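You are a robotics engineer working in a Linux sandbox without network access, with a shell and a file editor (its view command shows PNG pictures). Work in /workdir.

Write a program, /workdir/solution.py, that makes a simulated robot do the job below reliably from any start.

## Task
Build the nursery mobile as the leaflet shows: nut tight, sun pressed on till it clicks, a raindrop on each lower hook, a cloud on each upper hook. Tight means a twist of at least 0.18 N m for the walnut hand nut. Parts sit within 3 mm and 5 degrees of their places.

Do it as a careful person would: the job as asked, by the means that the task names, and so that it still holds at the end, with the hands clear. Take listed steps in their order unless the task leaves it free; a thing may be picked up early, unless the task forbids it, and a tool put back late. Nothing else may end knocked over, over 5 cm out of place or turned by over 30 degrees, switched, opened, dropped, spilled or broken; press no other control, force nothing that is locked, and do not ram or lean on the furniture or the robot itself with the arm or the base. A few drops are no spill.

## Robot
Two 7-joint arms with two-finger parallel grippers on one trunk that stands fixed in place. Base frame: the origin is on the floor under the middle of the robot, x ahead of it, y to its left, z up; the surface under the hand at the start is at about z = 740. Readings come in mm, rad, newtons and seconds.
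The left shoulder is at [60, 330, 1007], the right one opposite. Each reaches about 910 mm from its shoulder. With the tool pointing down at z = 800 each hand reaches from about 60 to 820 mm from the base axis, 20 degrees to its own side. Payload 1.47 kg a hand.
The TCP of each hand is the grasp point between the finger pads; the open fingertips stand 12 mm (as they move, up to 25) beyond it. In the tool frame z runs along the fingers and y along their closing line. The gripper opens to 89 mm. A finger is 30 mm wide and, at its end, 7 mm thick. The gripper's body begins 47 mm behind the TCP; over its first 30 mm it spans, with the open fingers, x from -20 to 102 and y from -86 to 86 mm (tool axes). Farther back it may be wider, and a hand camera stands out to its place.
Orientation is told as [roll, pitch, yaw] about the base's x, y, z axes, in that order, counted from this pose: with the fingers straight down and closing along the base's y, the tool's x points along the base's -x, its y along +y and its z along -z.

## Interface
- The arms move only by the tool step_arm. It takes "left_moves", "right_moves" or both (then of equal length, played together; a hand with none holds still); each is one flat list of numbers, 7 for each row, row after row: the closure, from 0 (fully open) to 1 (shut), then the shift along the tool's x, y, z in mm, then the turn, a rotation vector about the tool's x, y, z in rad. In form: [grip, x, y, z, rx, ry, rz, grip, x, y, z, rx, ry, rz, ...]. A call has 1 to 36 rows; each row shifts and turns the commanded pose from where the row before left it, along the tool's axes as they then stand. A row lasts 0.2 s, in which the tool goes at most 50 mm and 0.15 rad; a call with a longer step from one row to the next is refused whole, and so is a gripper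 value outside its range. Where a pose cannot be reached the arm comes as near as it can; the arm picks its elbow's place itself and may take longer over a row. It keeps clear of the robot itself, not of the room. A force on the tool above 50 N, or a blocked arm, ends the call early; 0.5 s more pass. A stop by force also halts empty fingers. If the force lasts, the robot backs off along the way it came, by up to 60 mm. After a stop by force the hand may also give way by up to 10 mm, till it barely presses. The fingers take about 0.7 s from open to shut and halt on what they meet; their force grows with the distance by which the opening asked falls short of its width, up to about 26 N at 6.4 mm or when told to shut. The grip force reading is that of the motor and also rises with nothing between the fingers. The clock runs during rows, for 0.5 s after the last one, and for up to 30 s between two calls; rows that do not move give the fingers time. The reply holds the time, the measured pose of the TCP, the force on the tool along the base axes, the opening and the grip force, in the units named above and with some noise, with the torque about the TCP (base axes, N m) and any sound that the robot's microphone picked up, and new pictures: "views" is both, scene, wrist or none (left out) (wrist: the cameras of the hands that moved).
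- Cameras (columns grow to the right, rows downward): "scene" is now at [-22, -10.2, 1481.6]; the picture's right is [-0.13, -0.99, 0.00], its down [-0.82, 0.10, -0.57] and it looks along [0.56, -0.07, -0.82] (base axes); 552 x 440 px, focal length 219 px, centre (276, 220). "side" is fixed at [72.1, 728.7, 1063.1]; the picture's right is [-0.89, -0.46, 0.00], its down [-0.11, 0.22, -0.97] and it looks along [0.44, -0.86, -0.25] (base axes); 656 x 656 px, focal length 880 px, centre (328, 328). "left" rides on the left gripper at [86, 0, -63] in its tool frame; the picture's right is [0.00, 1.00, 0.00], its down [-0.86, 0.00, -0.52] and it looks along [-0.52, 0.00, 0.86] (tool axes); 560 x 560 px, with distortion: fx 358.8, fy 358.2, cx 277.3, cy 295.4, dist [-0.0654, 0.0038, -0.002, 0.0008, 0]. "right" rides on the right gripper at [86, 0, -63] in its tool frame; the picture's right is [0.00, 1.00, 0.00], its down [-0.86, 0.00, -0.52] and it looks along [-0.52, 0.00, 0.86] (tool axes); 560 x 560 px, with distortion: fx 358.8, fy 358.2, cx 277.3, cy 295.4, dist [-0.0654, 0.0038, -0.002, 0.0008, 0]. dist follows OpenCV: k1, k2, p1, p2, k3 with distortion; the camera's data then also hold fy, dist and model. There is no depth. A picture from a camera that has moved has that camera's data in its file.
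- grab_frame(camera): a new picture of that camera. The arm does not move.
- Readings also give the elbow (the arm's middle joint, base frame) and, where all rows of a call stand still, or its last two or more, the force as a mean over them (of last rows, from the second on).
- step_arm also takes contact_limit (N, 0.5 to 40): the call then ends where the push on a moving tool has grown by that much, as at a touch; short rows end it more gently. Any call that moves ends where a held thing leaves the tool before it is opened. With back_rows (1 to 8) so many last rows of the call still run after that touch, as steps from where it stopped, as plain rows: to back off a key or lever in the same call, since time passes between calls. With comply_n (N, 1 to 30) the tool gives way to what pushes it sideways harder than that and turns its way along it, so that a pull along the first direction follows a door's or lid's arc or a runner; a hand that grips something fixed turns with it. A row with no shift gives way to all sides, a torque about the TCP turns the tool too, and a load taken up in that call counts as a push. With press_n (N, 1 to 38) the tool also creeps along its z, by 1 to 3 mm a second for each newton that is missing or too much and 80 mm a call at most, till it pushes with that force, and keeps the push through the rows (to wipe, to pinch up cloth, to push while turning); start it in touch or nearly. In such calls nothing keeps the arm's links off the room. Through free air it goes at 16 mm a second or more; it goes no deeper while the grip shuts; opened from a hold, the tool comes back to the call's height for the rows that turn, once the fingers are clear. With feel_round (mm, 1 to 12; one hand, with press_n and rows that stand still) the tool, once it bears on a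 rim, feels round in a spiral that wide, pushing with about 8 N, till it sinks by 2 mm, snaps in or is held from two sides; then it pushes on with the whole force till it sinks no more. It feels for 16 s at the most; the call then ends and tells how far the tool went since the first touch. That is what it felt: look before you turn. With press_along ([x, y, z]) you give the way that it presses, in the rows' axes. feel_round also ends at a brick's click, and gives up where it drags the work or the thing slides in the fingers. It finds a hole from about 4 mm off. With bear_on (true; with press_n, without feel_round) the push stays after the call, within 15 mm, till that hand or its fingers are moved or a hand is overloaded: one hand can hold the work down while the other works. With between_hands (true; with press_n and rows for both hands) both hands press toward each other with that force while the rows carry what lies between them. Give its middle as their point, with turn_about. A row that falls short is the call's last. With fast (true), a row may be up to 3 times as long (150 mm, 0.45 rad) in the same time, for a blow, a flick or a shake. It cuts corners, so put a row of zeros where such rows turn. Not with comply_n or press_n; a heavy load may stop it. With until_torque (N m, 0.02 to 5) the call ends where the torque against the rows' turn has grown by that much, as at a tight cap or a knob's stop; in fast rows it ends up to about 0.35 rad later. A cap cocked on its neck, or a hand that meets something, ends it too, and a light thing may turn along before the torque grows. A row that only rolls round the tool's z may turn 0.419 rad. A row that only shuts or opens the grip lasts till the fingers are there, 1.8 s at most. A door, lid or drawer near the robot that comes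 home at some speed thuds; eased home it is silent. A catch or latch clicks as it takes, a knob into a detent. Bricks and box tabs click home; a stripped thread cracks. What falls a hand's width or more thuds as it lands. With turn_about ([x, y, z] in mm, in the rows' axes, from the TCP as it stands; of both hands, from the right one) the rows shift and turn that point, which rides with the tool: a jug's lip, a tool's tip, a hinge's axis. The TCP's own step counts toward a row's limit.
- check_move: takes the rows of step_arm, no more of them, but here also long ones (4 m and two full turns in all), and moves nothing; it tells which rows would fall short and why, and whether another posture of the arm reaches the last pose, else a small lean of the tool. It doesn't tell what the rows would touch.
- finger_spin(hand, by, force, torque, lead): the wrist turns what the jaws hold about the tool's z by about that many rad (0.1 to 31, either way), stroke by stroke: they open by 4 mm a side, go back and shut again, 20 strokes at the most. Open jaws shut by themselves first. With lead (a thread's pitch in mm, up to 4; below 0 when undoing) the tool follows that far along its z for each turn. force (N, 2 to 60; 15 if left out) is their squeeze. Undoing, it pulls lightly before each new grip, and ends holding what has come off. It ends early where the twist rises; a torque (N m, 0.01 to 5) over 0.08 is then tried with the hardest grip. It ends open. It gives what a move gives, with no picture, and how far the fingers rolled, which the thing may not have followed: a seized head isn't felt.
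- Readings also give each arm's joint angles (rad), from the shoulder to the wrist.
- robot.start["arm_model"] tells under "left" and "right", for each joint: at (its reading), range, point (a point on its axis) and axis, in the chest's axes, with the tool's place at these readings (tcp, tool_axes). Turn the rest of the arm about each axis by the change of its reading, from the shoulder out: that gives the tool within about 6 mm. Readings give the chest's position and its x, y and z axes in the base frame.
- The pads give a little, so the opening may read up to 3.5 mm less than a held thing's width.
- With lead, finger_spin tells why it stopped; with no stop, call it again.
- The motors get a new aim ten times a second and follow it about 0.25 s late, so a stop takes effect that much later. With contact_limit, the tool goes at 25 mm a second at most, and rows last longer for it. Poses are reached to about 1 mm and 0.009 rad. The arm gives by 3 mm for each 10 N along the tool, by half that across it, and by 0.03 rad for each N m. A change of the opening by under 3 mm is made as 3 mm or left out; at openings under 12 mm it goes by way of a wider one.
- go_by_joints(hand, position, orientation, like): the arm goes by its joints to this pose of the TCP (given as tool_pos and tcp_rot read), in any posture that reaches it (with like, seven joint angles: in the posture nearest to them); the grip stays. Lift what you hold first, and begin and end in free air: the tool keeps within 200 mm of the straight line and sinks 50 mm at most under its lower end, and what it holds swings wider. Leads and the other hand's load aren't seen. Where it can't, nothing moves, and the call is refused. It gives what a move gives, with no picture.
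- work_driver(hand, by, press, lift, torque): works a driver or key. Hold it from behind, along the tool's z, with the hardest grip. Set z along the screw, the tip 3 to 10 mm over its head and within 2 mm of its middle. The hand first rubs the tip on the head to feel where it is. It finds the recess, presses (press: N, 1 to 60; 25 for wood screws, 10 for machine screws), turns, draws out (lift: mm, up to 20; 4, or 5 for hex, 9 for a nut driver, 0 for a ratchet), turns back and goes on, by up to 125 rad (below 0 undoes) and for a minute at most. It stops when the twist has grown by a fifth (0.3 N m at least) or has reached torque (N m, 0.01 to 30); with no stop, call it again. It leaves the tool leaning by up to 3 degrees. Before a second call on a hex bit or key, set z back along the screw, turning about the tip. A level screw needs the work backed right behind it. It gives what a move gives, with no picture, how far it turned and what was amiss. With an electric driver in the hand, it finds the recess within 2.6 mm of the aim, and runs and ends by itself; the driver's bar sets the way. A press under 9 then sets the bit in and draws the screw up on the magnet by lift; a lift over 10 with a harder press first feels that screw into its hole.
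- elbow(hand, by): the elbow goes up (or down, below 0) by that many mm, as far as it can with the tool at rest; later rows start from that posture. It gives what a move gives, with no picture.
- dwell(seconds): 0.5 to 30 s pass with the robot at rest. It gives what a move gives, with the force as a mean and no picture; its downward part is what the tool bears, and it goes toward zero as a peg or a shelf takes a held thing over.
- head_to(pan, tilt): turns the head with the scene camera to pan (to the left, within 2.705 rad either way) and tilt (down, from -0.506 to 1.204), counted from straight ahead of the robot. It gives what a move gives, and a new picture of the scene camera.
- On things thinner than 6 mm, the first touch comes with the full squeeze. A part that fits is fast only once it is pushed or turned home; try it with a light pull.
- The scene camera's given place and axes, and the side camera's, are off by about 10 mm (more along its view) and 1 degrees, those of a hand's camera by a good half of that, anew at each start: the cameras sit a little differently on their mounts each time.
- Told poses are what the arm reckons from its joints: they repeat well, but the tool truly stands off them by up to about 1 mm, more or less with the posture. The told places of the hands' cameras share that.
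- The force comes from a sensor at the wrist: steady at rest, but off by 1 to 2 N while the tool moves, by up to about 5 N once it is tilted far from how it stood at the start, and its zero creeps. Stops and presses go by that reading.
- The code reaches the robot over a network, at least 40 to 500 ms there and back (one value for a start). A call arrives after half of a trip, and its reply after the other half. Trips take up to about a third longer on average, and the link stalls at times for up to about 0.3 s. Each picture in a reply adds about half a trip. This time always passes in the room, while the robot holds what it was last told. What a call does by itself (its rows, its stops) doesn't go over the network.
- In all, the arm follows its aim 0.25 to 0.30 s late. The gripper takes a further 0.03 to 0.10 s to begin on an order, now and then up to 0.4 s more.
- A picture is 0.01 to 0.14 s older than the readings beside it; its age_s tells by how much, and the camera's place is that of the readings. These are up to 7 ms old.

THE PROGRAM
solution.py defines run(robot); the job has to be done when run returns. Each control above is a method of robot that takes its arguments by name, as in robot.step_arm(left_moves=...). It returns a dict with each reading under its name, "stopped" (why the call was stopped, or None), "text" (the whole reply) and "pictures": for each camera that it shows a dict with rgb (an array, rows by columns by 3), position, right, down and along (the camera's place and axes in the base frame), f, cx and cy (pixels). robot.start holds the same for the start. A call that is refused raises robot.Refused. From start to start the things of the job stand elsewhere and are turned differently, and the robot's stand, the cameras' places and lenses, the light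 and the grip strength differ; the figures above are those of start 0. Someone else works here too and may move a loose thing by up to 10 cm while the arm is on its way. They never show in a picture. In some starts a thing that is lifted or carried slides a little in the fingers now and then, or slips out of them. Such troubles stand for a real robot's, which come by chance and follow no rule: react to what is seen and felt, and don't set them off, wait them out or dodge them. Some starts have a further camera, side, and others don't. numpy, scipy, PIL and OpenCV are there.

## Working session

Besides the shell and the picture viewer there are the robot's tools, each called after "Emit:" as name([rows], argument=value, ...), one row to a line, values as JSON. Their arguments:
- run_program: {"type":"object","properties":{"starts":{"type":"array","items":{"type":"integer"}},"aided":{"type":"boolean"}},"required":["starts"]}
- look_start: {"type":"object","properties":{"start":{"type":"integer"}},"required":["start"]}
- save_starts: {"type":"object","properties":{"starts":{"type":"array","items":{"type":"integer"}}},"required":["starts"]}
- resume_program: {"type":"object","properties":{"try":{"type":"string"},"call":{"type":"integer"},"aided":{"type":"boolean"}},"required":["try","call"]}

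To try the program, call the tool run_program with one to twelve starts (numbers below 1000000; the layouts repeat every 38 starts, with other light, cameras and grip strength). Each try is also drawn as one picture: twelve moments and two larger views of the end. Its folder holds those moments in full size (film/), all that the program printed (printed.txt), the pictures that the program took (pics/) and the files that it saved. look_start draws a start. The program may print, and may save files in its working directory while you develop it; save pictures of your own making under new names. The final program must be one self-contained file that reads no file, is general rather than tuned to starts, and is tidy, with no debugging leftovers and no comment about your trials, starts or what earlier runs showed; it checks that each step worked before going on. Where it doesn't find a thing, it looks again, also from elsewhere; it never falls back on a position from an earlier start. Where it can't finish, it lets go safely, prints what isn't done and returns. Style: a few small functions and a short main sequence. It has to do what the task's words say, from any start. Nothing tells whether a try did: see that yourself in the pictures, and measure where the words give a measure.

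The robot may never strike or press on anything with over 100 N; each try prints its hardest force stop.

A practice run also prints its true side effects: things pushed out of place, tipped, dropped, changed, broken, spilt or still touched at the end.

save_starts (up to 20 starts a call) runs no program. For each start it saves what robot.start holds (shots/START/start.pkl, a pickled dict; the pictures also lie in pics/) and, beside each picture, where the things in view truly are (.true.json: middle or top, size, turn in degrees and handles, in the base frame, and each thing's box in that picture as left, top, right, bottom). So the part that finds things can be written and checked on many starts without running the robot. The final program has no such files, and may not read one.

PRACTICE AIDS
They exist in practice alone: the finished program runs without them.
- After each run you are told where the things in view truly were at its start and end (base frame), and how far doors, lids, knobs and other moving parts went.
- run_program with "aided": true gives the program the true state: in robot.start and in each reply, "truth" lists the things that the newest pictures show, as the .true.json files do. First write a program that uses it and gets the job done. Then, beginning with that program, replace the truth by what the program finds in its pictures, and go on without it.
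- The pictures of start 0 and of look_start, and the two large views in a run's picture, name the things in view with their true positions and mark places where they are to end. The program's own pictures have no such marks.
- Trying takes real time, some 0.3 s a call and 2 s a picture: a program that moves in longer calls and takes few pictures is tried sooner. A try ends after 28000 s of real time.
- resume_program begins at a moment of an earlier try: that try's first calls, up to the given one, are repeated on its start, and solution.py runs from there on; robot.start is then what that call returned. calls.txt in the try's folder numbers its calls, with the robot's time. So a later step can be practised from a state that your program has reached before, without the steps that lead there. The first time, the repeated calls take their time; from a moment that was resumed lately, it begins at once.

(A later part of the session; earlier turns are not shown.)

Emit:
run_program(starts=[215,181,184,185,187,188,152,154,155,157,161,172])

```text
start 215: the program ran to its end; ended at 1189 s after 531 calls; force stops 0; side effects: none; picture: runs/051_start215/film.png
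truly, at the start (base frame, mm): mobile post middle [578.0, 199.0, 852.0], turned -91.0 degrees; teal felt ring middle [566.0, 339.0, 752.0], turned -91.0 degrees; large hook cross middle [385.0, 284.0, 756.0], turned -91.0 degrees; white spacer sleeve middle [564.0, 264.0, 769.0], turned -91.0 degrees; small hook cross middle [530.0, -110.0, 756.0], turned -91.0 degrees; red spacer ring middle [281.0, -120.0, 752.0], turned 108.0 degrees; blue felt raindrop middle [408.0, -139.0, 779.0], turned 160.0 degrees; white felt cloud middle [347.0, -235.0, 767.0], turned -120.0 degrees; blue felt raindrop middle [358.0, 66.0, 779.0], turned -134.0 degrees; white felt cloud middle [413.0, -223.0, 767.0], turned 24.0 degrees; blue felt raindrop middle [398.0, -2.0, 779.0], turned 83.0 degrees; white felt cloud middle [432.0, -66.0, 774.0], turned 174.0 degrees; blue felt raindrop middle [298.0, -199.0, 779.0], turned 82.0 degrees; white felt cloud middle [497.0, -208.0, 774.0], turned -30.0 degrees; walnut hand nut middle [309.0, -48.0, 754.0], turned -64.0 degrees; yellow felt sun middle [581.0, 148.0, 762.0], turned 86.0 degrees
truly, at the end (base frame, mm): mobile post middle [461.0, 91.0, 854.0], turned -91.0 degrees; teal felt ring middle [461.0, 90.0, 776.0], turned -168.0 degrees; large hook cross middle [460.0, 91.0, 858.0], turned -91.0 degrees; white spacer sleeve middle [460.0, 90.0, 885.0], turned -71.0 degrees; small hook cross middle [460.0, 90.0, 915.0], turned -92.0 degrees; red spacer ring middle [460.0, 90.0, 926.0], turned 111.0 degrees; blue felt raindrop middle [540.0, 89.0, 825.0], turned 89.0 degrees; white felt cloud middle [418.0, 50.0, 887.0], turned -47.0 degrees; blue felt raindrop middle [462.0, 170.0, 825.0], turned 179.0 degrees; white felt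 cloud middle [500.0, 48.0, 887.0], turned 43.0 degrees; blue felt raindrop middle [458.0, 10.0, 825.0], turned -1.0 degrees; white felt cloud middle [420.0, 132.0, 887.0], turned 44.0 degrees; blue felt raindrop middle [380.0, 93.0, 825.0], turned 89.0 degrees; white felt cloud middle [503.0, 130.0, 887.0], turned -46.0 degrees; walnut hand nut middle [461.0, 91.0, 938.0], turned -43.0 degrees; yellow felt sun middle [461.0, 91.0, 964.0], turned -39.0 degrees

start 181: the program ran to its end; ended at 1249 s after 554 calls; force stops 0; side effects: none; picture: runs/051_start181/film.png
truly, at the start (base frame, mm): mobile post middle [528.0, 199.0, 852.0], turned -91.0 degrees; teal felt ring middle [516.0, 339.0, 752.0], turned -91.0 degrees; large hook cross middle [335.0, 284.0, 756.0], turned -91.0 degrees; white spacer sleeve middle [514.0, 264.0, 769.0], turned -91.0 degrees; small hook cross middle [480.0, -110.0, 756.0], turned -91.0 degrees; red spacer ring middle [273.0, 22.0, 752.0], turned 49.0 degrees; blue felt raindrop middle [323.0, -240.0, 772.0], turned 65.0 degrees; white felt cloud middle [251.0, -194.0, 774.0], turned -34.0 degrees; blue felt raindrop middle [344.0, -131.0, 779.0], turned -159.0 degrees; white felt cloud middle [297.0, 104.0, 774.0], turned -8.0 degrees; blue felt raindrop middle [419.0, -202.0, 779.0], turned 49.0 degrees; white felt cloud middle [250.0, -107.0, 774.0], turned 74.0 degrees; blue felt raindrop middle [294.0, 158.0, 779.0], turned -90.0 degrees; white felt cloud middle [430.0, -19.0, 774.0], turned -162.0 degrees; walnut hand nut middle [230.0, 75.0, 754.0], turned 165.0 degrees; yellow felt sun middle [519.0, 82.0, 762.0], turned -70.0 degrees
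truly, at the end (base frame, mm): mobile post middle [410.0, 91.0, 854.0], turned -94.0 degrees; teal felt ring middle [410.0, 92.0, 776.0], turned -98.0 degrees; large hook cross middle [411.0, 92.0, 858.0], turned -94.0 degrees; white spacer sleeve middle [410.0, 91.0, 885.0], turned -73.0 degrees; small hook cross middle [410.0, 91.0, 915.0], turned -94.0 degrees; red spacer ring middle [411.0, 92.0, 926.0], turned 131.0 degrees; blue felt raindrop middle [490.0, 86.0, 825.0], turned -94.0 degrees; white felt cloud middle [449.0, 48.0, 887.0], turned 41.0 degrees; blue felt raindrop middle [416.0, 171.0, 825.0], turned 176.0 degrees; white felt cloud middle [372.0, 136.0, 887.0], turned -139.0 degrees; blue felt raindrop middle [331.0, 97.0, 825.0], turned 86.0 degrees; white felt cloud middle [367.0, 53.0, 887.0], turned 131.0 degrees; blue felt raindrop middle [405.0, 12.0, 825.0], turned 176.0 degrees; white felt cloud middle [454.0, 130.0, 887.0], turned 131.0 degrees; walnut hand nut middle [410.0, 91.0, 938.0], turned -130.0 degrees; yellow felt sun middle [410.0, 91.0, 964.0], turned 69.0 degrees
stack: the teal ring is not where it was

start 184: the program ran to its end; ended at 1180 s after 548 calls; force stops 0; side effects: none; picture: runs/051_start184/film.png
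truly, at the start (base frame, mm): mobile post middle [578.0, 199.0, 852.0], turned -91.0 degrees; teal felt ring middle [566.0, 339.0, 752.0], turned -91.0 degrees; large hook cross middle [385.0, 284.0, 756.0], turned -91.0 degrees; white spacer sleeve middle [583.0, 261.0, 769.0], turned 145.0 degrees; small hook cross middle [530.0, -110.0, 756.0], turned -91.0 degrees; red spacer ring middle [344.0, -72.0, 752.0], turned 128.0 degrees; blue felt raindrop middle [293.0, 11.0, 779.0], turned -91.0 degrees; white felt cloud middle [367.0, -14.0, 774.0], turned -137.0 degrees; blue felt raindrop middle [292.0, -81.0, 779.0], turned 105.0 degrees; white felt cloud middle [425.0, -154.0, 774.0], turned 35.0 degrees; blue felt raindrop middle [396.0, -235.0, 772.0], turned -60.0 degrees; white felt cloud middle [435.0, -70.0, 774.0], turned 127.0 degrees; blue felt raindrop middle [485.0, -243.0, 772.0], turned -87.0 degrees; white felt cloud middle [495.0, -16.0, 774.0], turned 1.0 degrees; walnut hand nut middle [302.0, 71.0, 754.0], turned -123.0 degrees; yellow felt sun middle [574.0, 64.0, 762.0], turned 133.0 degrees
truly, at the end (base frame, mm): mobile post middle [461.0, 91.0, 854.0], turned -92.0 degrees; teal felt ring middle [461.0, 90.0, 776.0], turned -40.0 degrees; large hook cross middle [461.0, 90.0, 858.0], turned -92.0 degrees; white spacer sleeve middle [460.0, 91.0, 885.0], turned -148.0 degrees; small hook cross middle [461.0, 91.0, 915.0], turned -92.0 degrees; red spacer ring middle [461.0, 91.0, 926.0], turned 131.0 degrees; blue felt raindrop middle [464.0, 170.0, 825.0], turned 178.0 degrees; white felt cloud middle [422.0, 134.0, 887.0], turned -137.0 degrees; blue felt raindrop middle [381.0, 94.0, 825.0], turned 88.0 degrees; white felt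 cloud middle [418.0, 52.0, 887.0], turned 132.0 degrees; blue felt raindrop middle [541.0, 87.0, 825.0], turned -92.0 degrees; white felt cloud middle [504.0, 130.0, 887.0], turned 132.0 degrees; blue felt raindrop middle [458.0, 10.0, 825.0], turned -2.0 degrees; white felt cloud middle [500.0, 48.0, 887.0], turned 43.0 degrees; walnut hand nut middle [461.0, 91.0, 938.0], turned -148.0 degrees; yellow felt sun middle [461.0, 91.0, 964.0], turned -76.0 degrees
stack: the teal ring is not in the hand

start 185: the program ran to its end; ended at 1294 s after 544 calls; force stops 0; side effects: none; picture: runs/051_start185/film.png
truly, at the start (base frame, mm): mobile post middle [528.0, 149.0, 852.0], turned -91.0 degrees; teal felt ring middle [516.0, 290.0, 752.0], turned -91.0 degrees; large hook cross middle [335.0, 234.0, 756.0], turned -91.0 degrees; white spacer sleeve middle [514.0, 215.0, 769.0], turned -91.0 degrees; small hook cross middle [480.0, -160.0, 756.0], turned -91.0 degrees; red spacer ring middle [246.0, 101.0, 752.0], turned -91.0 degrees; blue felt raindrop middle [251.0, -295.0, 772.0], turned -30.0 degrees; white felt cloud middle [339.0, -114.0, 774.0], turned 94.0 degrees; blue felt raindrop middle [305.0, -54.0, 779.0], turned -135.0 degrees; white felt cloud middle [313.0, -177.0, 774.0], turned 157.0 degrees; blue felt raindrop middle [304.0, 61.0, 779.0], turned 111.0 degrees; white felt cloud middle [330.0, -290.0, 767.0], turned -38.0 degrees; blue felt raindrop middle [258.0, -37.0, 779.0], turned -78.0 degrees; white felt cloud middle [247.0, -129.0, 774.0], turned 72.0 degrees; walnut hand nut middle [245.0, 36.0, 754.0], turned -91.0 degrees; yellow felt sun middle [537.0, -71.0, 762.0], turned -91.0 degrees
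truly, at the end (base frame, mm): mobile post middle [411.0, 41.0, 854.0], turned -92.0 degrees; teal felt ring middle [411.0, 41.0, 776.0], turned -139.0 degrees; large hook cross middle [411.0, 41.0, 858.0], turned -2.0 degrees; white spacer sleeve middle [411.0, 41.0, 885.0], turned -94.0 degrees; small hook cross middle [411.0, 42.0, 915.0], turned -92.0 degrees; red spacer ring middle [411.0, 41.0, 926.0], turned -68.0 degrees; blue felt raindrop middle [331.0, 44.0, 825.0], turned -92.0 degrees; white felt cloud middle [371.0, 85.0, 887.0], turned 43.0 degrees; blue felt raindrop middle [490.0, 38.0, 825.0], turned 88.0 degrees; white felt cloud middle [450.0, -2.0, 887.0], turned -137.0 degrees; blue felt raindrop middle [407.0, -38.0, 825.0], turned -2.0 degrees; white felt cloud middle [368.0, 2.0, 887.0], turned 132.0 degrees; blue felt raindrop middle [414.0, 120.0, 825.0], turned 177.0 degrees; white felt cloud middle [454.0, 81.0, 887.0], turned 133.0 degrees; walnut hand nut middle [411.0, 41.0, 938.0], turned -113.0 degrees; yellow felt sun middle [411.0, 41.0, 964.0], turned 141.0 degrees
stack: the fingers missed the large cross

start 187: the program ran to its end; ended at 1199 s after 511 calls; force stops 0; side effects: none; picture: runs/051_start187/film.png
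truly, at the start (base frame, mm): mobile post middle [578.0, 199.0, 852.0], turned -91.0 degrees; teal felt ring middle [566.0, 340.0, 752.0], turned -91.0 degrees; large hook cross middle [385.0, 284.0, 756.0], turned -91.0 degrees; white spacer sleeve middle [532.0, 273.0, 769.0], turned -137.0 degrees; small hook cross middle [530.0, -110.0, 756.0], turned -91.0 degrees; red spacer ring middle [304.0, 95.0, 752.0], turned 130.0 degrees; blue felt raindrop middle [509.0, -241.0, 772.0], turned -95.0 degrees; white felt cloud middle [305.0, -113.0, 774.0], turned 12.0 degrees; blue felt raindrop middle [359.0, 97.0, 779.0], turned -100.0 degrees; white felt cloud middle [413.0, -86.0, 774.0], turned 27.0 degrees; blue felt raindrop middle [351.0, -166.0, 779.0], turned 5.0 degrees; white felt cloud middle [337.0, -240.0, 767.0], turned 54.0 degrees; blue felt raindrop middle [414.0, -189.0, 779.0], turned 133.0 degrees; white felt cloud middle [488.0, -190.0, 774.0], turned 1.0 degrees; walnut hand nut middle [310.0, 15.0, 754.0], turned 35.0 degrees; yellow felt sun middle [562.0, -13.0, 762.0], turned -9.0 degrees
truly, at the end (base frame, mm): mobile post middle [461.0, 91.0, 854.0], turned -90.0 degrees; teal felt ring middle [460.0, 91.0, 776.0], turned 89.0 degrees; large hook cross middle [460.0, 91.0, 858.0], turned -90.0 degrees; white spacer sleeve middle [460.0, 91.0, 885.0], turned -161.0 degrees; small hook cross middle [460.0, 91.0, 915.0], turned -91.0 degrees; red spacer ring middle [460.0, 91.0, 926.0], turned 152.0 degrees; blue felt raindrop middle [461.0, 171.0, 825.0], turned 180.0 degrees; white felt cloud middle [502.0, 132.0, 887.0], turned -46.0 degrees; blue felt raindrop middle [540.0, 91.0, 825.0], turned 90.0 degrees; white felt cloud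 middle [420.0, 133.0, 887.0], turned 46.0 degrees; blue felt raindrop middle [460.0, 11.0, 825.0], turned 0.0 degrees; white felt cloud middle [419.0, 51.0, 887.0], turned 134.0 degrees; blue felt raindrop middle [381.0, 91.0, 825.0], turned 90.0 degrees; white felt cloud middle [501.0, 50.0, 887.0], turned 45.0 degrees; walnut hand nut middle [461.0, 91.0, 938.0], turned 59.0 degrees; yellow felt sun middle [461.0, 91.0, 964.0], turned -108.0 degrees
hang: the raindrop is not in the hand

start 188: the program ran to its end; ended at 1295 s after 624 calls; force stops 0; side effects: none; picture: runs/051_start188/film.png
truly, at the start (base frame, mm): mobile post middle [628.0, 149.0, 852.0], turned -91.0 degrees; teal felt ring middle [616.0, 290.0, 752.0], turned -91.0 degrees; large hook cross middle [435.0, 234.0, 756.0], turned -91.0 degrees; white spacer sleeve middle [594.0, 227.0, 769.0], turned -171.0 degrees; small hook cross middle [562.0, -141.0, 756.0], turned -91.0 degrees; red spacer ring middle [404.0, 4.0, 752.0], turned -118.0 degrees; blue felt raindrop middle [544.0, -253.0, 779.0], turned -109.0 degrees; white felt cloud middle [451.0, -77.0, 774.0], turned 168.0 degrees; blue felt raindrop middle [394.0, -58.0, 779.0], turned -71.0 degrees; white felt cloud middle [428.0, -189.0, 774.0], turned 91.0 degrees; blue felt raindrop middle [341.0, -26.0, 779.0], turned -6.0 degrees; white felt cloud middle [352.0, -291.0, 767.0], turned 23.0 degrees; blue felt raindrop middle [339.0, -213.0, 779.0], turned -91.0 degrees; white felt cloud middle [440.0, -250.0, 774.0], turned -82.0 degrees; walnut hand nut middle [335.0, 77.0, 754.0], turned 23.0 degrees; yellow felt sun middle [629.0, -41.0, 762.0], turned -81.0 degrees
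truly, at the end (base frame, mm): mobile post middle [510.0, 41.0, 854.0], turned -92.0 degrees; teal felt ring middle [510.0, 41.0, 776.0], turned 102.0 degrees; large hook cross middle [510.0, 42.0, 858.0], turned -92.0 degrees; white spacer sleeve middle [510.0, 42.0, 885.0], turned 166.0 degrees; small hook cross middle [510.0, 41.0, 915.0], turned -92.0 degrees; red spacer ring middle [509.0, 41.0, 926.0], turned -94.0 degrees; blue felt raindrop middle [431.0, 45.0, 825.0], turned -92.0 degrees; white felt cloud middle [553.0, 81.0, 887.0], turned 133.0 degrees; blue felt raindrop middle [507.0, -39.0, 825.0], turned -2.0 degrees; white felt cloud middle [550.0, -2.0, 887.0], turned 43.0 degrees; blue felt raindrop middle [513.0, 121.0, 825.0], turned 178.0 degrees; white felt cloud middle [467.0, 1.0, 887.0], turned 133.0 degrees; blue felt raindrop middle [590.0, 39.0, 825.0], turned -92.0 degrees; white felt cloud middle [471.0, 84.0, 887.0], turned -136.0 degrees; walnut hand nut middle [510.0, 41.0, 938.0], turned 48.0 degrees; yellow felt sun middle [510.0, 41.0, 964.0], turned -71.0 degrees
stack: the left hand was held up
hang: the cloud is not in the hand
hang: the cloud is not in the hand

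start 152: the program ran to its end; ended at 1101 s after 521 calls; force stops 0; side effects: none; picture: runs/051_start152/film.png
truly, at the start (base frame, mm): mobile post middle [578.0, 99.0, 852.0], turned -91.0 degrees; teal felt ring middle [566.0, 240.0, 752.0], turned -91.0 degrees; large hook cross middle [385.0, 184.0, 756.0], turned -91.0 degrees; white spacer sleeve middle [340.0, 24.0, 769.0], turned 79.0 degrees; small hook cross middle [530.0, -210.0, 756.0], turned -91.0 degrees; red spacer ring middle [282.0, 45.0, 752.0], turned -136.0 degrees; blue felt raindrop middle [348.0, -89.0, 779.0], turned 128.0 degrees; white felt cloud middle [356.0, -166.0, 774.0], turned -91.0 degrees; blue felt raindrop middle [468.0, -357.0, 750.0], turned 177.0 degrees; white felt cloud middle [380.0, -257.0, 774.0], turned -91.0 degrees; blue felt raindrop middle [445.0, -245.0, 779.0], turned -19.0 degrees; white felt cloud middle [329.0, -21.0, 774.0], turned -9.0 degrees; blue felt raindrop middle [341.0, -345.0, 772.0], turned 81.0 degrees; white felt cloud middle [478.0, -104.0, 774.0], turned 171.0 degrees; walnut hand nut middle [405.0, -108.0, 754.0], turned 173.0 degrees; yellow felt sun middle [587.0, -121.0, 762.0], turned -91.0 degrees
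truly, at the end (base frame, mm): mobile post middle [460.0, -9.0, 854.0], turned -93.0 degrees; teal felt ring middle [460.0, -9.0, 776.0], turned 87.0 degrees; large hook cross middle [461.0, -9.0, 858.0], turned -93.0 degrees; white spacer sleeve middle [461.0, -8.0, 885.0], turned 119.0 degrees; small hook cross middle [460.0, -9.0, 915.0], turned 177.0 degrees; red spacer ring middle [460.0, -8.0, 926.0], turned -113.0 degrees; blue felt raindrop middle [456.0, -89.0, 825.0], turned -3.0 degrees; white felt cloud middle [503.0, 30.0, 887.0], turned -48.0 degrees; blue felt raindrop middle [464.0, 71.0, 825.0], turned -3.0 degrees; white felt cloud middle [417.0, -48.0, 887.0], turned -48.0 degrees; blue felt raindrop middle [540.0, -13.0, 825.0], turned -92.0 degrees; white felt cloud middle [422.0, 34.0, 887.0], turned -139.0 degrees; blue felt raindrop middle [381.0, -5.0, 825.0], turned 87.0 degrees; white felt cloud middle [499.0, -52.0, 887.0], turned -138.0 degrees; walnut hand nut middle [460.0, -9.0, 938.0], turned -156.0 degrees; yellow felt sun middle [460.0, -9.0, 964.0], turned 142.0 degrees

start 154: the program ran to its end; ended at 1243 s after 608 calls; force stops 0; side effects: none; picture: runs/051_start154/film.png
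truly, at the start (base frame, mm): mobile post middle [578.0, 99.0, 852.0], turned -91.0 degrees; teal felt ring middle [566.0, 240.0, 752.0], turned -91.0 degrees; large hook cross middle [385.0, 184.0, 756.0], turned -91.0 degrees; white spacer sleeve middle [512.0, 171.0, 769.0], turned -3.0 degrees; small hook cross middle [530.0, -210.0, 756.0], turned -91.0 degrees; red spacer ring middle [342.0, -12.0, 752.0], turned 25.0 degrees; blue felt raindrop middle [356.0, -102.0, 779.0], turned -124.0 degrees; white felt cloud middle [427.0, -217.0, 774.0], turned -18.0 degrees; blue felt raindrop middle [324.0, -334.0, 772.0], turned 127.0 degrees; white felt cloud middle [299.0, -120.0, 774.0], turned -79.0 degrees; blue felt raindrop middle [424.0, -111.0, 779.0], turned 155.0 degrees; white felt cloud middle [468.0, -292.0, 774.0], turned 173.0 degrees; blue felt raindrop middle [338.0, -221.0, 779.0], turned 170.0 degrees; white felt cloud middle [385.0, -319.0, 771.0], turned -61.0 degrees; walnut hand nut middle [351.0, 48.0, 754.0], turned -169.0 degrees; yellow felt sun middle [587.0, -121.0, 762.0], turned -91.0 degrees
truly, at the end (base frame, mm): mobile post middle [460.0, -9.0, 854.0], turned -91.0 degrees; teal felt ring middle [461.0, -10.0, 776.0], turned 127.0 degrees; large hook cross middle [460.0, -9.0, 858.0], turned -92.0 degrees; white spacer sleeve middle [460.0, -9.0, 885.0], turned -23.0 degrees; small hook cross middle [460.0, -9.0, 915.0], turned -92.0 degrees; red spacer ring middle [460.0, -9.0, 926.0], turned 22.0 degrees; blue felt raindrop middle [464.0, 70.0, 825.0], turned 178.0 degrees; white felt cloud middle [503.0, 31.0, 887.0], turned -47.0 degrees; blue felt raindrop middle [380.0, -6.0, 825.0], turned 88.0 degrees; white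 felt cloud middle [421.0, 34.0, 887.0], turned 43.0 degrees; blue felt raindrop middle [457.0, -89.0, 825.0], turned -1.0 degrees; white felt cloud middle [500.0, -51.0, 887.0], turned -137.0 degrees; blue felt raindrop middle [540.0, -12.0, 825.0], turned 88.0 degrees; white felt cloud middle [418.0, -48.0, 887.0], turned 133.0 degrees; walnut hand nut middle [460.0, -9.0, 938.0], turned 124.0 degrees; yellow felt sun middle [460.0, -9.0, 964.0], turned 141.0 degrees
stack: the right hand was held up
hang: the cloud is not in the hand

start 155: the program ran to its end; ended at 1172 s after 562 calls; force stops 0; side effects: none; picture: runs/051_start155/film.png
truly, at the start (base frame, mm): mobile post middle [578.0, 199.0, 852.0], turned -91.0 degrees; teal felt ring middle [566.0, 339.0, 752.0], turned -91.0 degrees; large hook cross middle [385.0, 284.0, 756.0], turned -91.0 degrees; white spacer sleeve middle [526.0, 267.0, 769.0], turned -57.0 degrees; small hook cross middle [530.0, -110.0, 756.0], turned -91.0 degrees; red spacer ring middle [420.0, -99.0, 752.0], turned -21.0 degrees; blue felt raindrop middle [493.0, -13.0, 779.0], turned -108.0 degrees; white felt cloud middle [352.0, 96.0, 774.0], turned -52.0 degrees; blue felt raindrop middle [415.0, -244.0, 772.0], turned 123.0 degrees; white felt cloud middle [354.0, -154.0, 774.0], turned -91.0 degrees; blue felt raindrop middle [473.0, -226.0, 772.0], turned 72.0 degrees; white felt cloud middle [397.0, -24.0, 774.0], turned 12.0 degrees; blue felt raindrop middle [288.0, -244.0, 772.0], turned -129.0 degrees; white felt cloud middle [353.0, -88.0, 774.0], turned 138.0 degrees; walnut hand nut middle [289.0, -80.0, 754.0], turned 169.0 degrees; yellow felt sun middle [564.0, 63.0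, 762.0], turned 97.0 degrees
truly, at the end (base frame, mm): mobile post middle [460.0, 91.0, 854.0], turned -92.0 degrees; teal felt ring middle [460.0, 91.0, 776.0], turned -161.0 degrees; large hook cross middle [461.0, 91.0, 858.0], turned -92.0 degrees; white spacer sleeve middle [460.0, 91.0, 885.0], turned -82.0 degrees; small hook cross middle [460.0, 92.0, 915.0], turned -92.0 degrees; red spacer ring middle [460.0, 91.0, 926.0], turned -23.0 degrees; blue felt raindrop middle [463.0, 171.0, 825.0], turned 178.0 degrees; white felt cloud middle [421.0, 134.0, 887.0], turned -138.0 degrees; blue felt raindrop middle [381.0, 94.0, 825.0], turned 88.0 degrees; white felt cloud middle [418.0, 52.0, 887.0], turned -47.0 degrees; blue felt raindrop middle [458.0, 11.0, 825.0], turned 178.0 degrees; white felt cloud middle [500.0, 49.0, 887.0], turned 43.0 degrees; blue felt raindrop middle [540.0, 89.0, 825.0], turned 88.0 degrees; white felt cloud middle [502.0, 130.0, 887.0], turned 133.0 degrees; walnut hand nut middle [460.0, 91.0, 938.0], turned 146.0 degrees; yellow felt sun middle [460.0, 91.0, 964.0], turned -111.0 degrees
stack: the sun is not in the hand

start 157: the program ran to its end; ended at 1033 s after 486 calls; force stops 0; side effects: none; picture: runs/051_start157/film.png
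truly, at the start (base frame, mm): mobile post middle [528.0, 149.0, 852.0], turned -91.0 degrees; teal felt ring middle [516.0, 290.0, 752.0], turned -91.0 degrees; large hook cross middle [335.0, 234.0, 756.0], turned -91.0 degrees; white spacer sleeve middle [597.0, 278.0, 769.0], turned -29.0 degrees; small hook cross middle [480.0, -160.0, 756.0], turned -91.0 degrees; red spacer ring middle [229.0, 54.0, 752.0], turned 92.0 degrees; blue felt raindrop middle [298.0, 69.0, 779.0], turned -112.0 degrees; white felt cloud middle [378.0, -146.0, 774.0], turned 27.0 degrees; blue felt raindrop middle [300.0, 8.0, 779.0], turned -46.0 degrees; white felt cloud middle [248.0, -84.0, 774.0], turned -15.0 degrees; blue felt raindrop middle [290.0, -273.0, 772.0], turned 109.0 degrees; white felt cloud middle [257.0, -205.0, 774.0], turned 111.0 degrees; blue felt raindrop middle [415.0, -253.0, 779.0], turned 8.0 degrees; white felt cloud middle [337.0, -216.0, 774.0], turned 153.0 degrees; walnut hand nut middle [310.0, -47.0, 754.0], turned -134.0 degrees; yellow felt sun middle [537.0, -71.0, 762.0], turned -91.0 degrees
truly, at the end (base frame, mm): mobile post middle [411.0, 41.0, 854.0], turned -93.0 degrees; teal felt ring middle [411.0, 42.0, 776.0], turned 83.0 degrees; large hook cross middle [411.0, 41.0, 858.0], turned -93.0 degrees; white spacer sleeve middle [411.0, 41.0, 885.0], turned 19.0 degrees; small hook cross middle [411.0, 41.0, 915.0], turned -94.0 degrees; red spacer ring middle [411.0, 41.0, 926.0], turned 109.0 degrees; blue felt raindrop middle [416.0, 120.0, 825.0], turned -3.0 degrees; white felt cloud middle [450.0, -3.0, 887.0], turned 41.0 degrees; blue felt raindrop middle [406.0, -39.0, 825.0], turned 177.0 degrees; white felt cloud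 middle [373.0, 85.0, 887.0], turned 41.0 degrees; blue felt raindrop middle [331.0, 46.0, 825.0], turned 87.0 degrees; white felt cloud middle [454.0, 80.0, 887.0], turned 136.0 degrees; blue felt raindrop middle [491.0, 36.0, 825.0], turned -93.0 degrees; white felt cloud middle [368.0, 3.0, 887.0], turned -49.0 degrees; walnut hand nut middle [411.0, 41.0, 938.0], turned -45.0 degrees; yellow felt sun middle [411.0, 41.0, 964.0], turned 143.0 degrees

start 161: the program ran to its end; ended at 1086 s after 482 calls; force stops 0; side effects: none; picture: runs/051_start161/film.png
truly, at the start (base frame, mm): mobile post middle [528.0, 149.0, 852.0], turned -91.0 degrees; teal felt ring middle [516.0, 290.0, 752.0], turned -91.0 degrees; large hook cross middle [335.0, 234.0, 756.0], turned -91.0 degrees; white spacer sleeve middle [421.0, -58.0, 769.0], turned -137.0 degrees; small hook cross middle [480.0, -160.0, 756.0], turned -91.0 degrees; red spacer ring middle [298.0, 85.0, 752.0], turned 138.0 degrees; blue felt raindrop middle [301.0, -71.0, 779.0], turned -6.0 degrees; white felt cloud middle [367.0, -217.0, 774.0], turned -105.0 degrees; blue felt raindrop middle [265.0, -144.0, 779.0], turned -128.0 degrees; white felt cloud middle [332.0, -294.0, 767.0], turned 177.0 degrees; blue felt raindrop middle [289.0, -199.0, 779.0], turned -123.0 degrees; white felt cloud middle [367.0, -155.0, 774.0], turned 179.0 degrees; blue felt raindrop middle [249.0, -289.0, 772.0], turned -114.0 degrees; white felt cloud middle [425.0, -253.0, 774.0], turned 167.0 degrees; walnut hand nut middle [299.0, -18.0, 754.0], turned 103.0 degrees; yellow felt sun middle [537.0, -71.0, 762.0], turned -91.0 degrees
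truly, at the end (base frame, mm): mobile post middle [411.0, 41.0, 854.0], turned -91.0 degrees; teal felt ring middle [411.0, 42.0, 776.0], turned 88.0 degrees; large hook cross middle [411.0, 41.0, 858.0], turned -92.0 degrees; white spacer sleeve middle [410.0, 41.0, 885.0], turned -115.0 degrees; small hook cross middle [410.0, 41.0, 915.0], turned -2.0 degrees; red spacer ring middle [410.0, 41.0, 926.0], turned 25.0 degrees; blue felt raindrop middle [490.0, 39.0, 825.0], turned 88.0 degrees; white felt cloud middle [453.0, 81.0, 887.0], turned -47.0 degrees; blue felt raindrop middle [413.0, 121.0, 825.0], turned 178.0 degrees; white felt cloud middle [368.0, 2.0, 887.0], turned -47.0 degrees; blue felt raindrop middle [331.0, 43.0, 825.0], turned 89.0 degrees; white felt cloud middle [370.0, 84.0, 887.0], turned -137.0 degrees; blue felt raindrop middle [408.0, -39.0, 825.0], turned 178.0 degrees; white felt cloud middle [450.0, -1.0, 887.0], turned -137.0 degrees; walnut hand nut middle [411.0, 41.0, 938.0], turned -165.0 degrees; yellow felt sun middle [411.0, 41.0, 964.0], turned 144.0 degrees

start 172: the program ran to its end; ended at 1250 s after 510 calls; force stops 0; side effects: none; picture: runs/051_start172/film.png
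truly, at the start (base frame, mm): mobile post middle [728.0, 149.0, 852.0], turned -91.0 degrees; teal felt ring middle [716.0, 290.0, 752.0], turned -91.0 degrees; large hook cross middle [535.0, 234.0, 756.0], turned -91.0 degrees; white spacer sleeve middle [671.0, 223.0, 769.0], turned -81.0 degrees; small hook cross middle [680.0, -160.0, 756.0], turned -91.0 degrees; red spacer ring middle [512.0, 85.0, 752.0], turned 152.0 degrees; blue felt raindrop middle [443.0, -39.0, 779.0], turned -91.0 degrees; white felt cloud middle [507.0, -16.0, 774.0], turned -76.0 degrees; blue felt raindrop middle [450.0, 101.0, 779.0], turned -83.0 degrees; white felt cloud middle [514.0, -178.0, 774.0], turned 174.0 degrees; blue felt raindrop middle [579.0, -113.0, 779.0], turned 103.0 degrees; white felt cloud middle [503.0, -128.0, 774.0], turned 28.0 degrees; blue felt raindrop middle [459.0, -300.0, 748.0], turned -11.0 degrees; white felt cloud middle [589.0, -228.0, 774.0], turned -52.0 degrees; walnut hand nut middle [441.0, -102.0, 754.0], turned -147.0 degrees; yellow felt sun middle [728.0, 51.0, 762.0], turned 96.0 degrees
truly, at the end (base frame, mm): mobile post middle [613.0, 42.0, 854.0], turned -91.0 degrees; teal felt ring middle [613.0, 42.0, 776.0], turned 87.0 degrees; large hook cross middle [613.0, 42.0, 858.0], turned -91.0 degrees; white spacer sleeve middle [612.0, 42.0, 885.0], turned -104.0 degrees; small hook cross middle [613.0, 42.0, 915.0], turned -92.0 degrees; red spacer ring middle [613.0, 43.0, 926.0], turned -76.0 degrees; blue felt raindrop middle [693.0, 41.0, 825.0], turned -91.0 degrees; white felt cloud middle [573.0, 85.0, 887.0], turned -137.0 degrees; blue felt raindrop middle [533.0, 44.0, 825.0], turned -91.0 degrees; white felt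 cloud middle [653.0, 0.0, 887.0], turned -136.0 degrees; blue felt raindrop middle [612.0, -38.0, 825.0], turned 179.0 degrees; white felt cloud middle [571.0, 2.0, 887.0], turned -46.0 degrees; blue felt raindrop middle [614.0, 122.0, 825.0], turned 179.0 degrees; white felt cloud middle [655.0, 82.0, 887.0], turned -46.0 degrees; walnut hand nut middle [613.0, 42.0, 938.0], turned -124.0 degrees; yellow felt sun middle [613.0, 42.0, 964.0], turned 127.0 degrees
```

```bash
cd /workdir && cmp solution.py final_051.py && echo same && python -m py_compile solution.py && wc -l solution.py && grep -n -E "open\(|truth|pickle|imwrite|np\.save|\.save\(" solution.py; ls runs | tail -15; for d in runs/051_*; do echo "== $d"; cat $d/printed.txt | head -20; done
```

```text
same
1673 solution.py
049_start179
049_start180
050_start177
051_start152
051_start154
051_start155
051_start157
051_start161
051_start172
051_start181
051_start184
051_start185
051_start187
051_start188
051_start215
== runs/051_start152
== runs/051_start154
stack: the right hand was held up
hang: the cloud is not in the hand
== runs/051_start155
stack: the sun is not in the hand
== runs/051_start157
== runs/051_start161
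== runs/051_start172
== runs/051_start181
stack: the teal ring is not where it was
== runs/051_start184
stack: the teal ring is not in the hand
== runs/051_start185
stack: the fingers missed the large cross
== runs/051_start187
hang: the raindrop is not in the hand
== runs/051_start188
stack: the left hand was held up
hang: the cloud is not in the hand
hang: the cloud is not in the hand
== runs/051_start215
```

View /workdir/runs/051_start172/film.png

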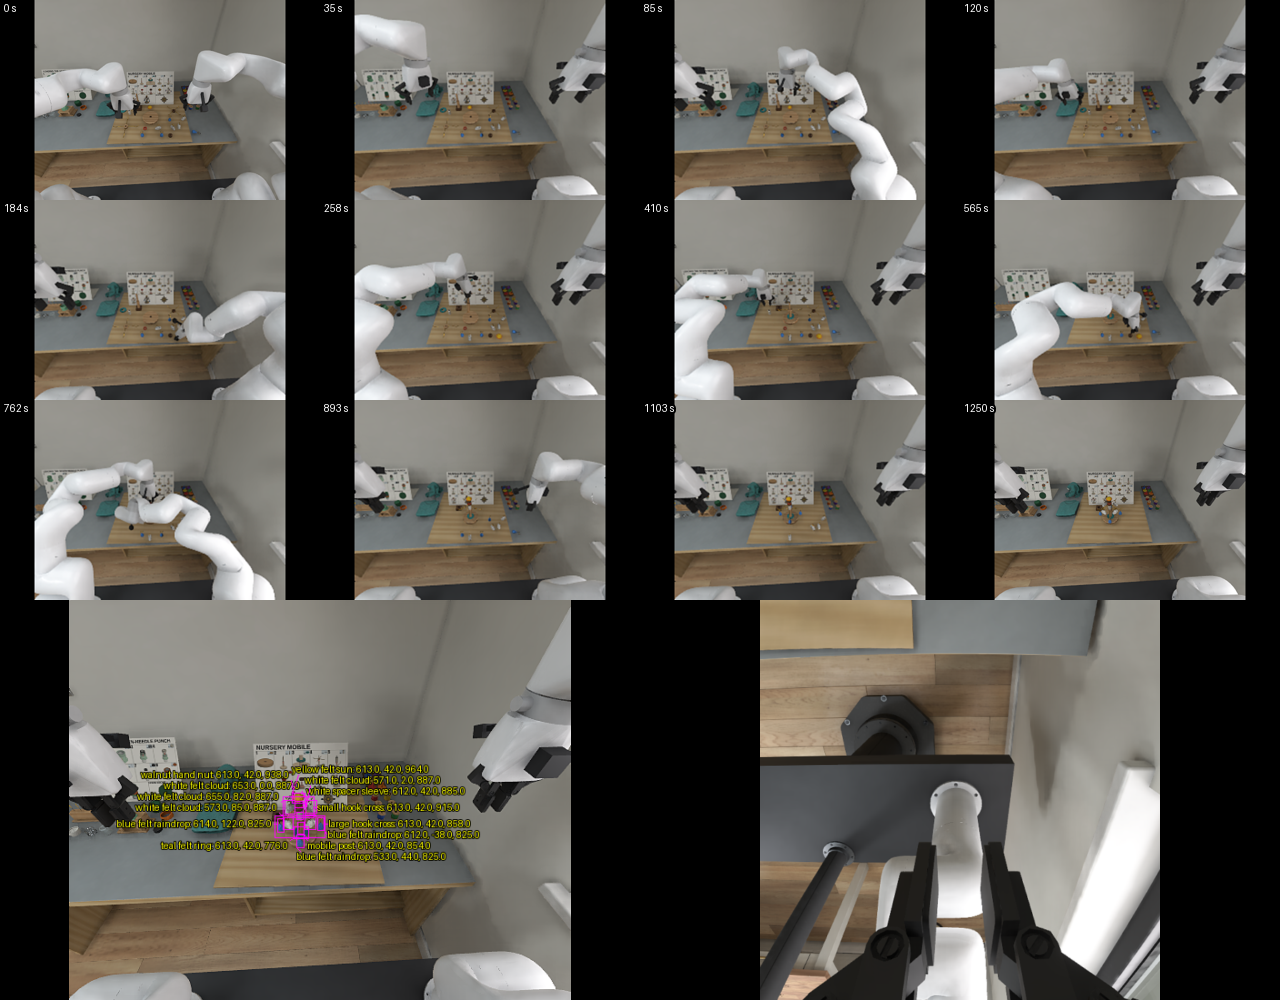

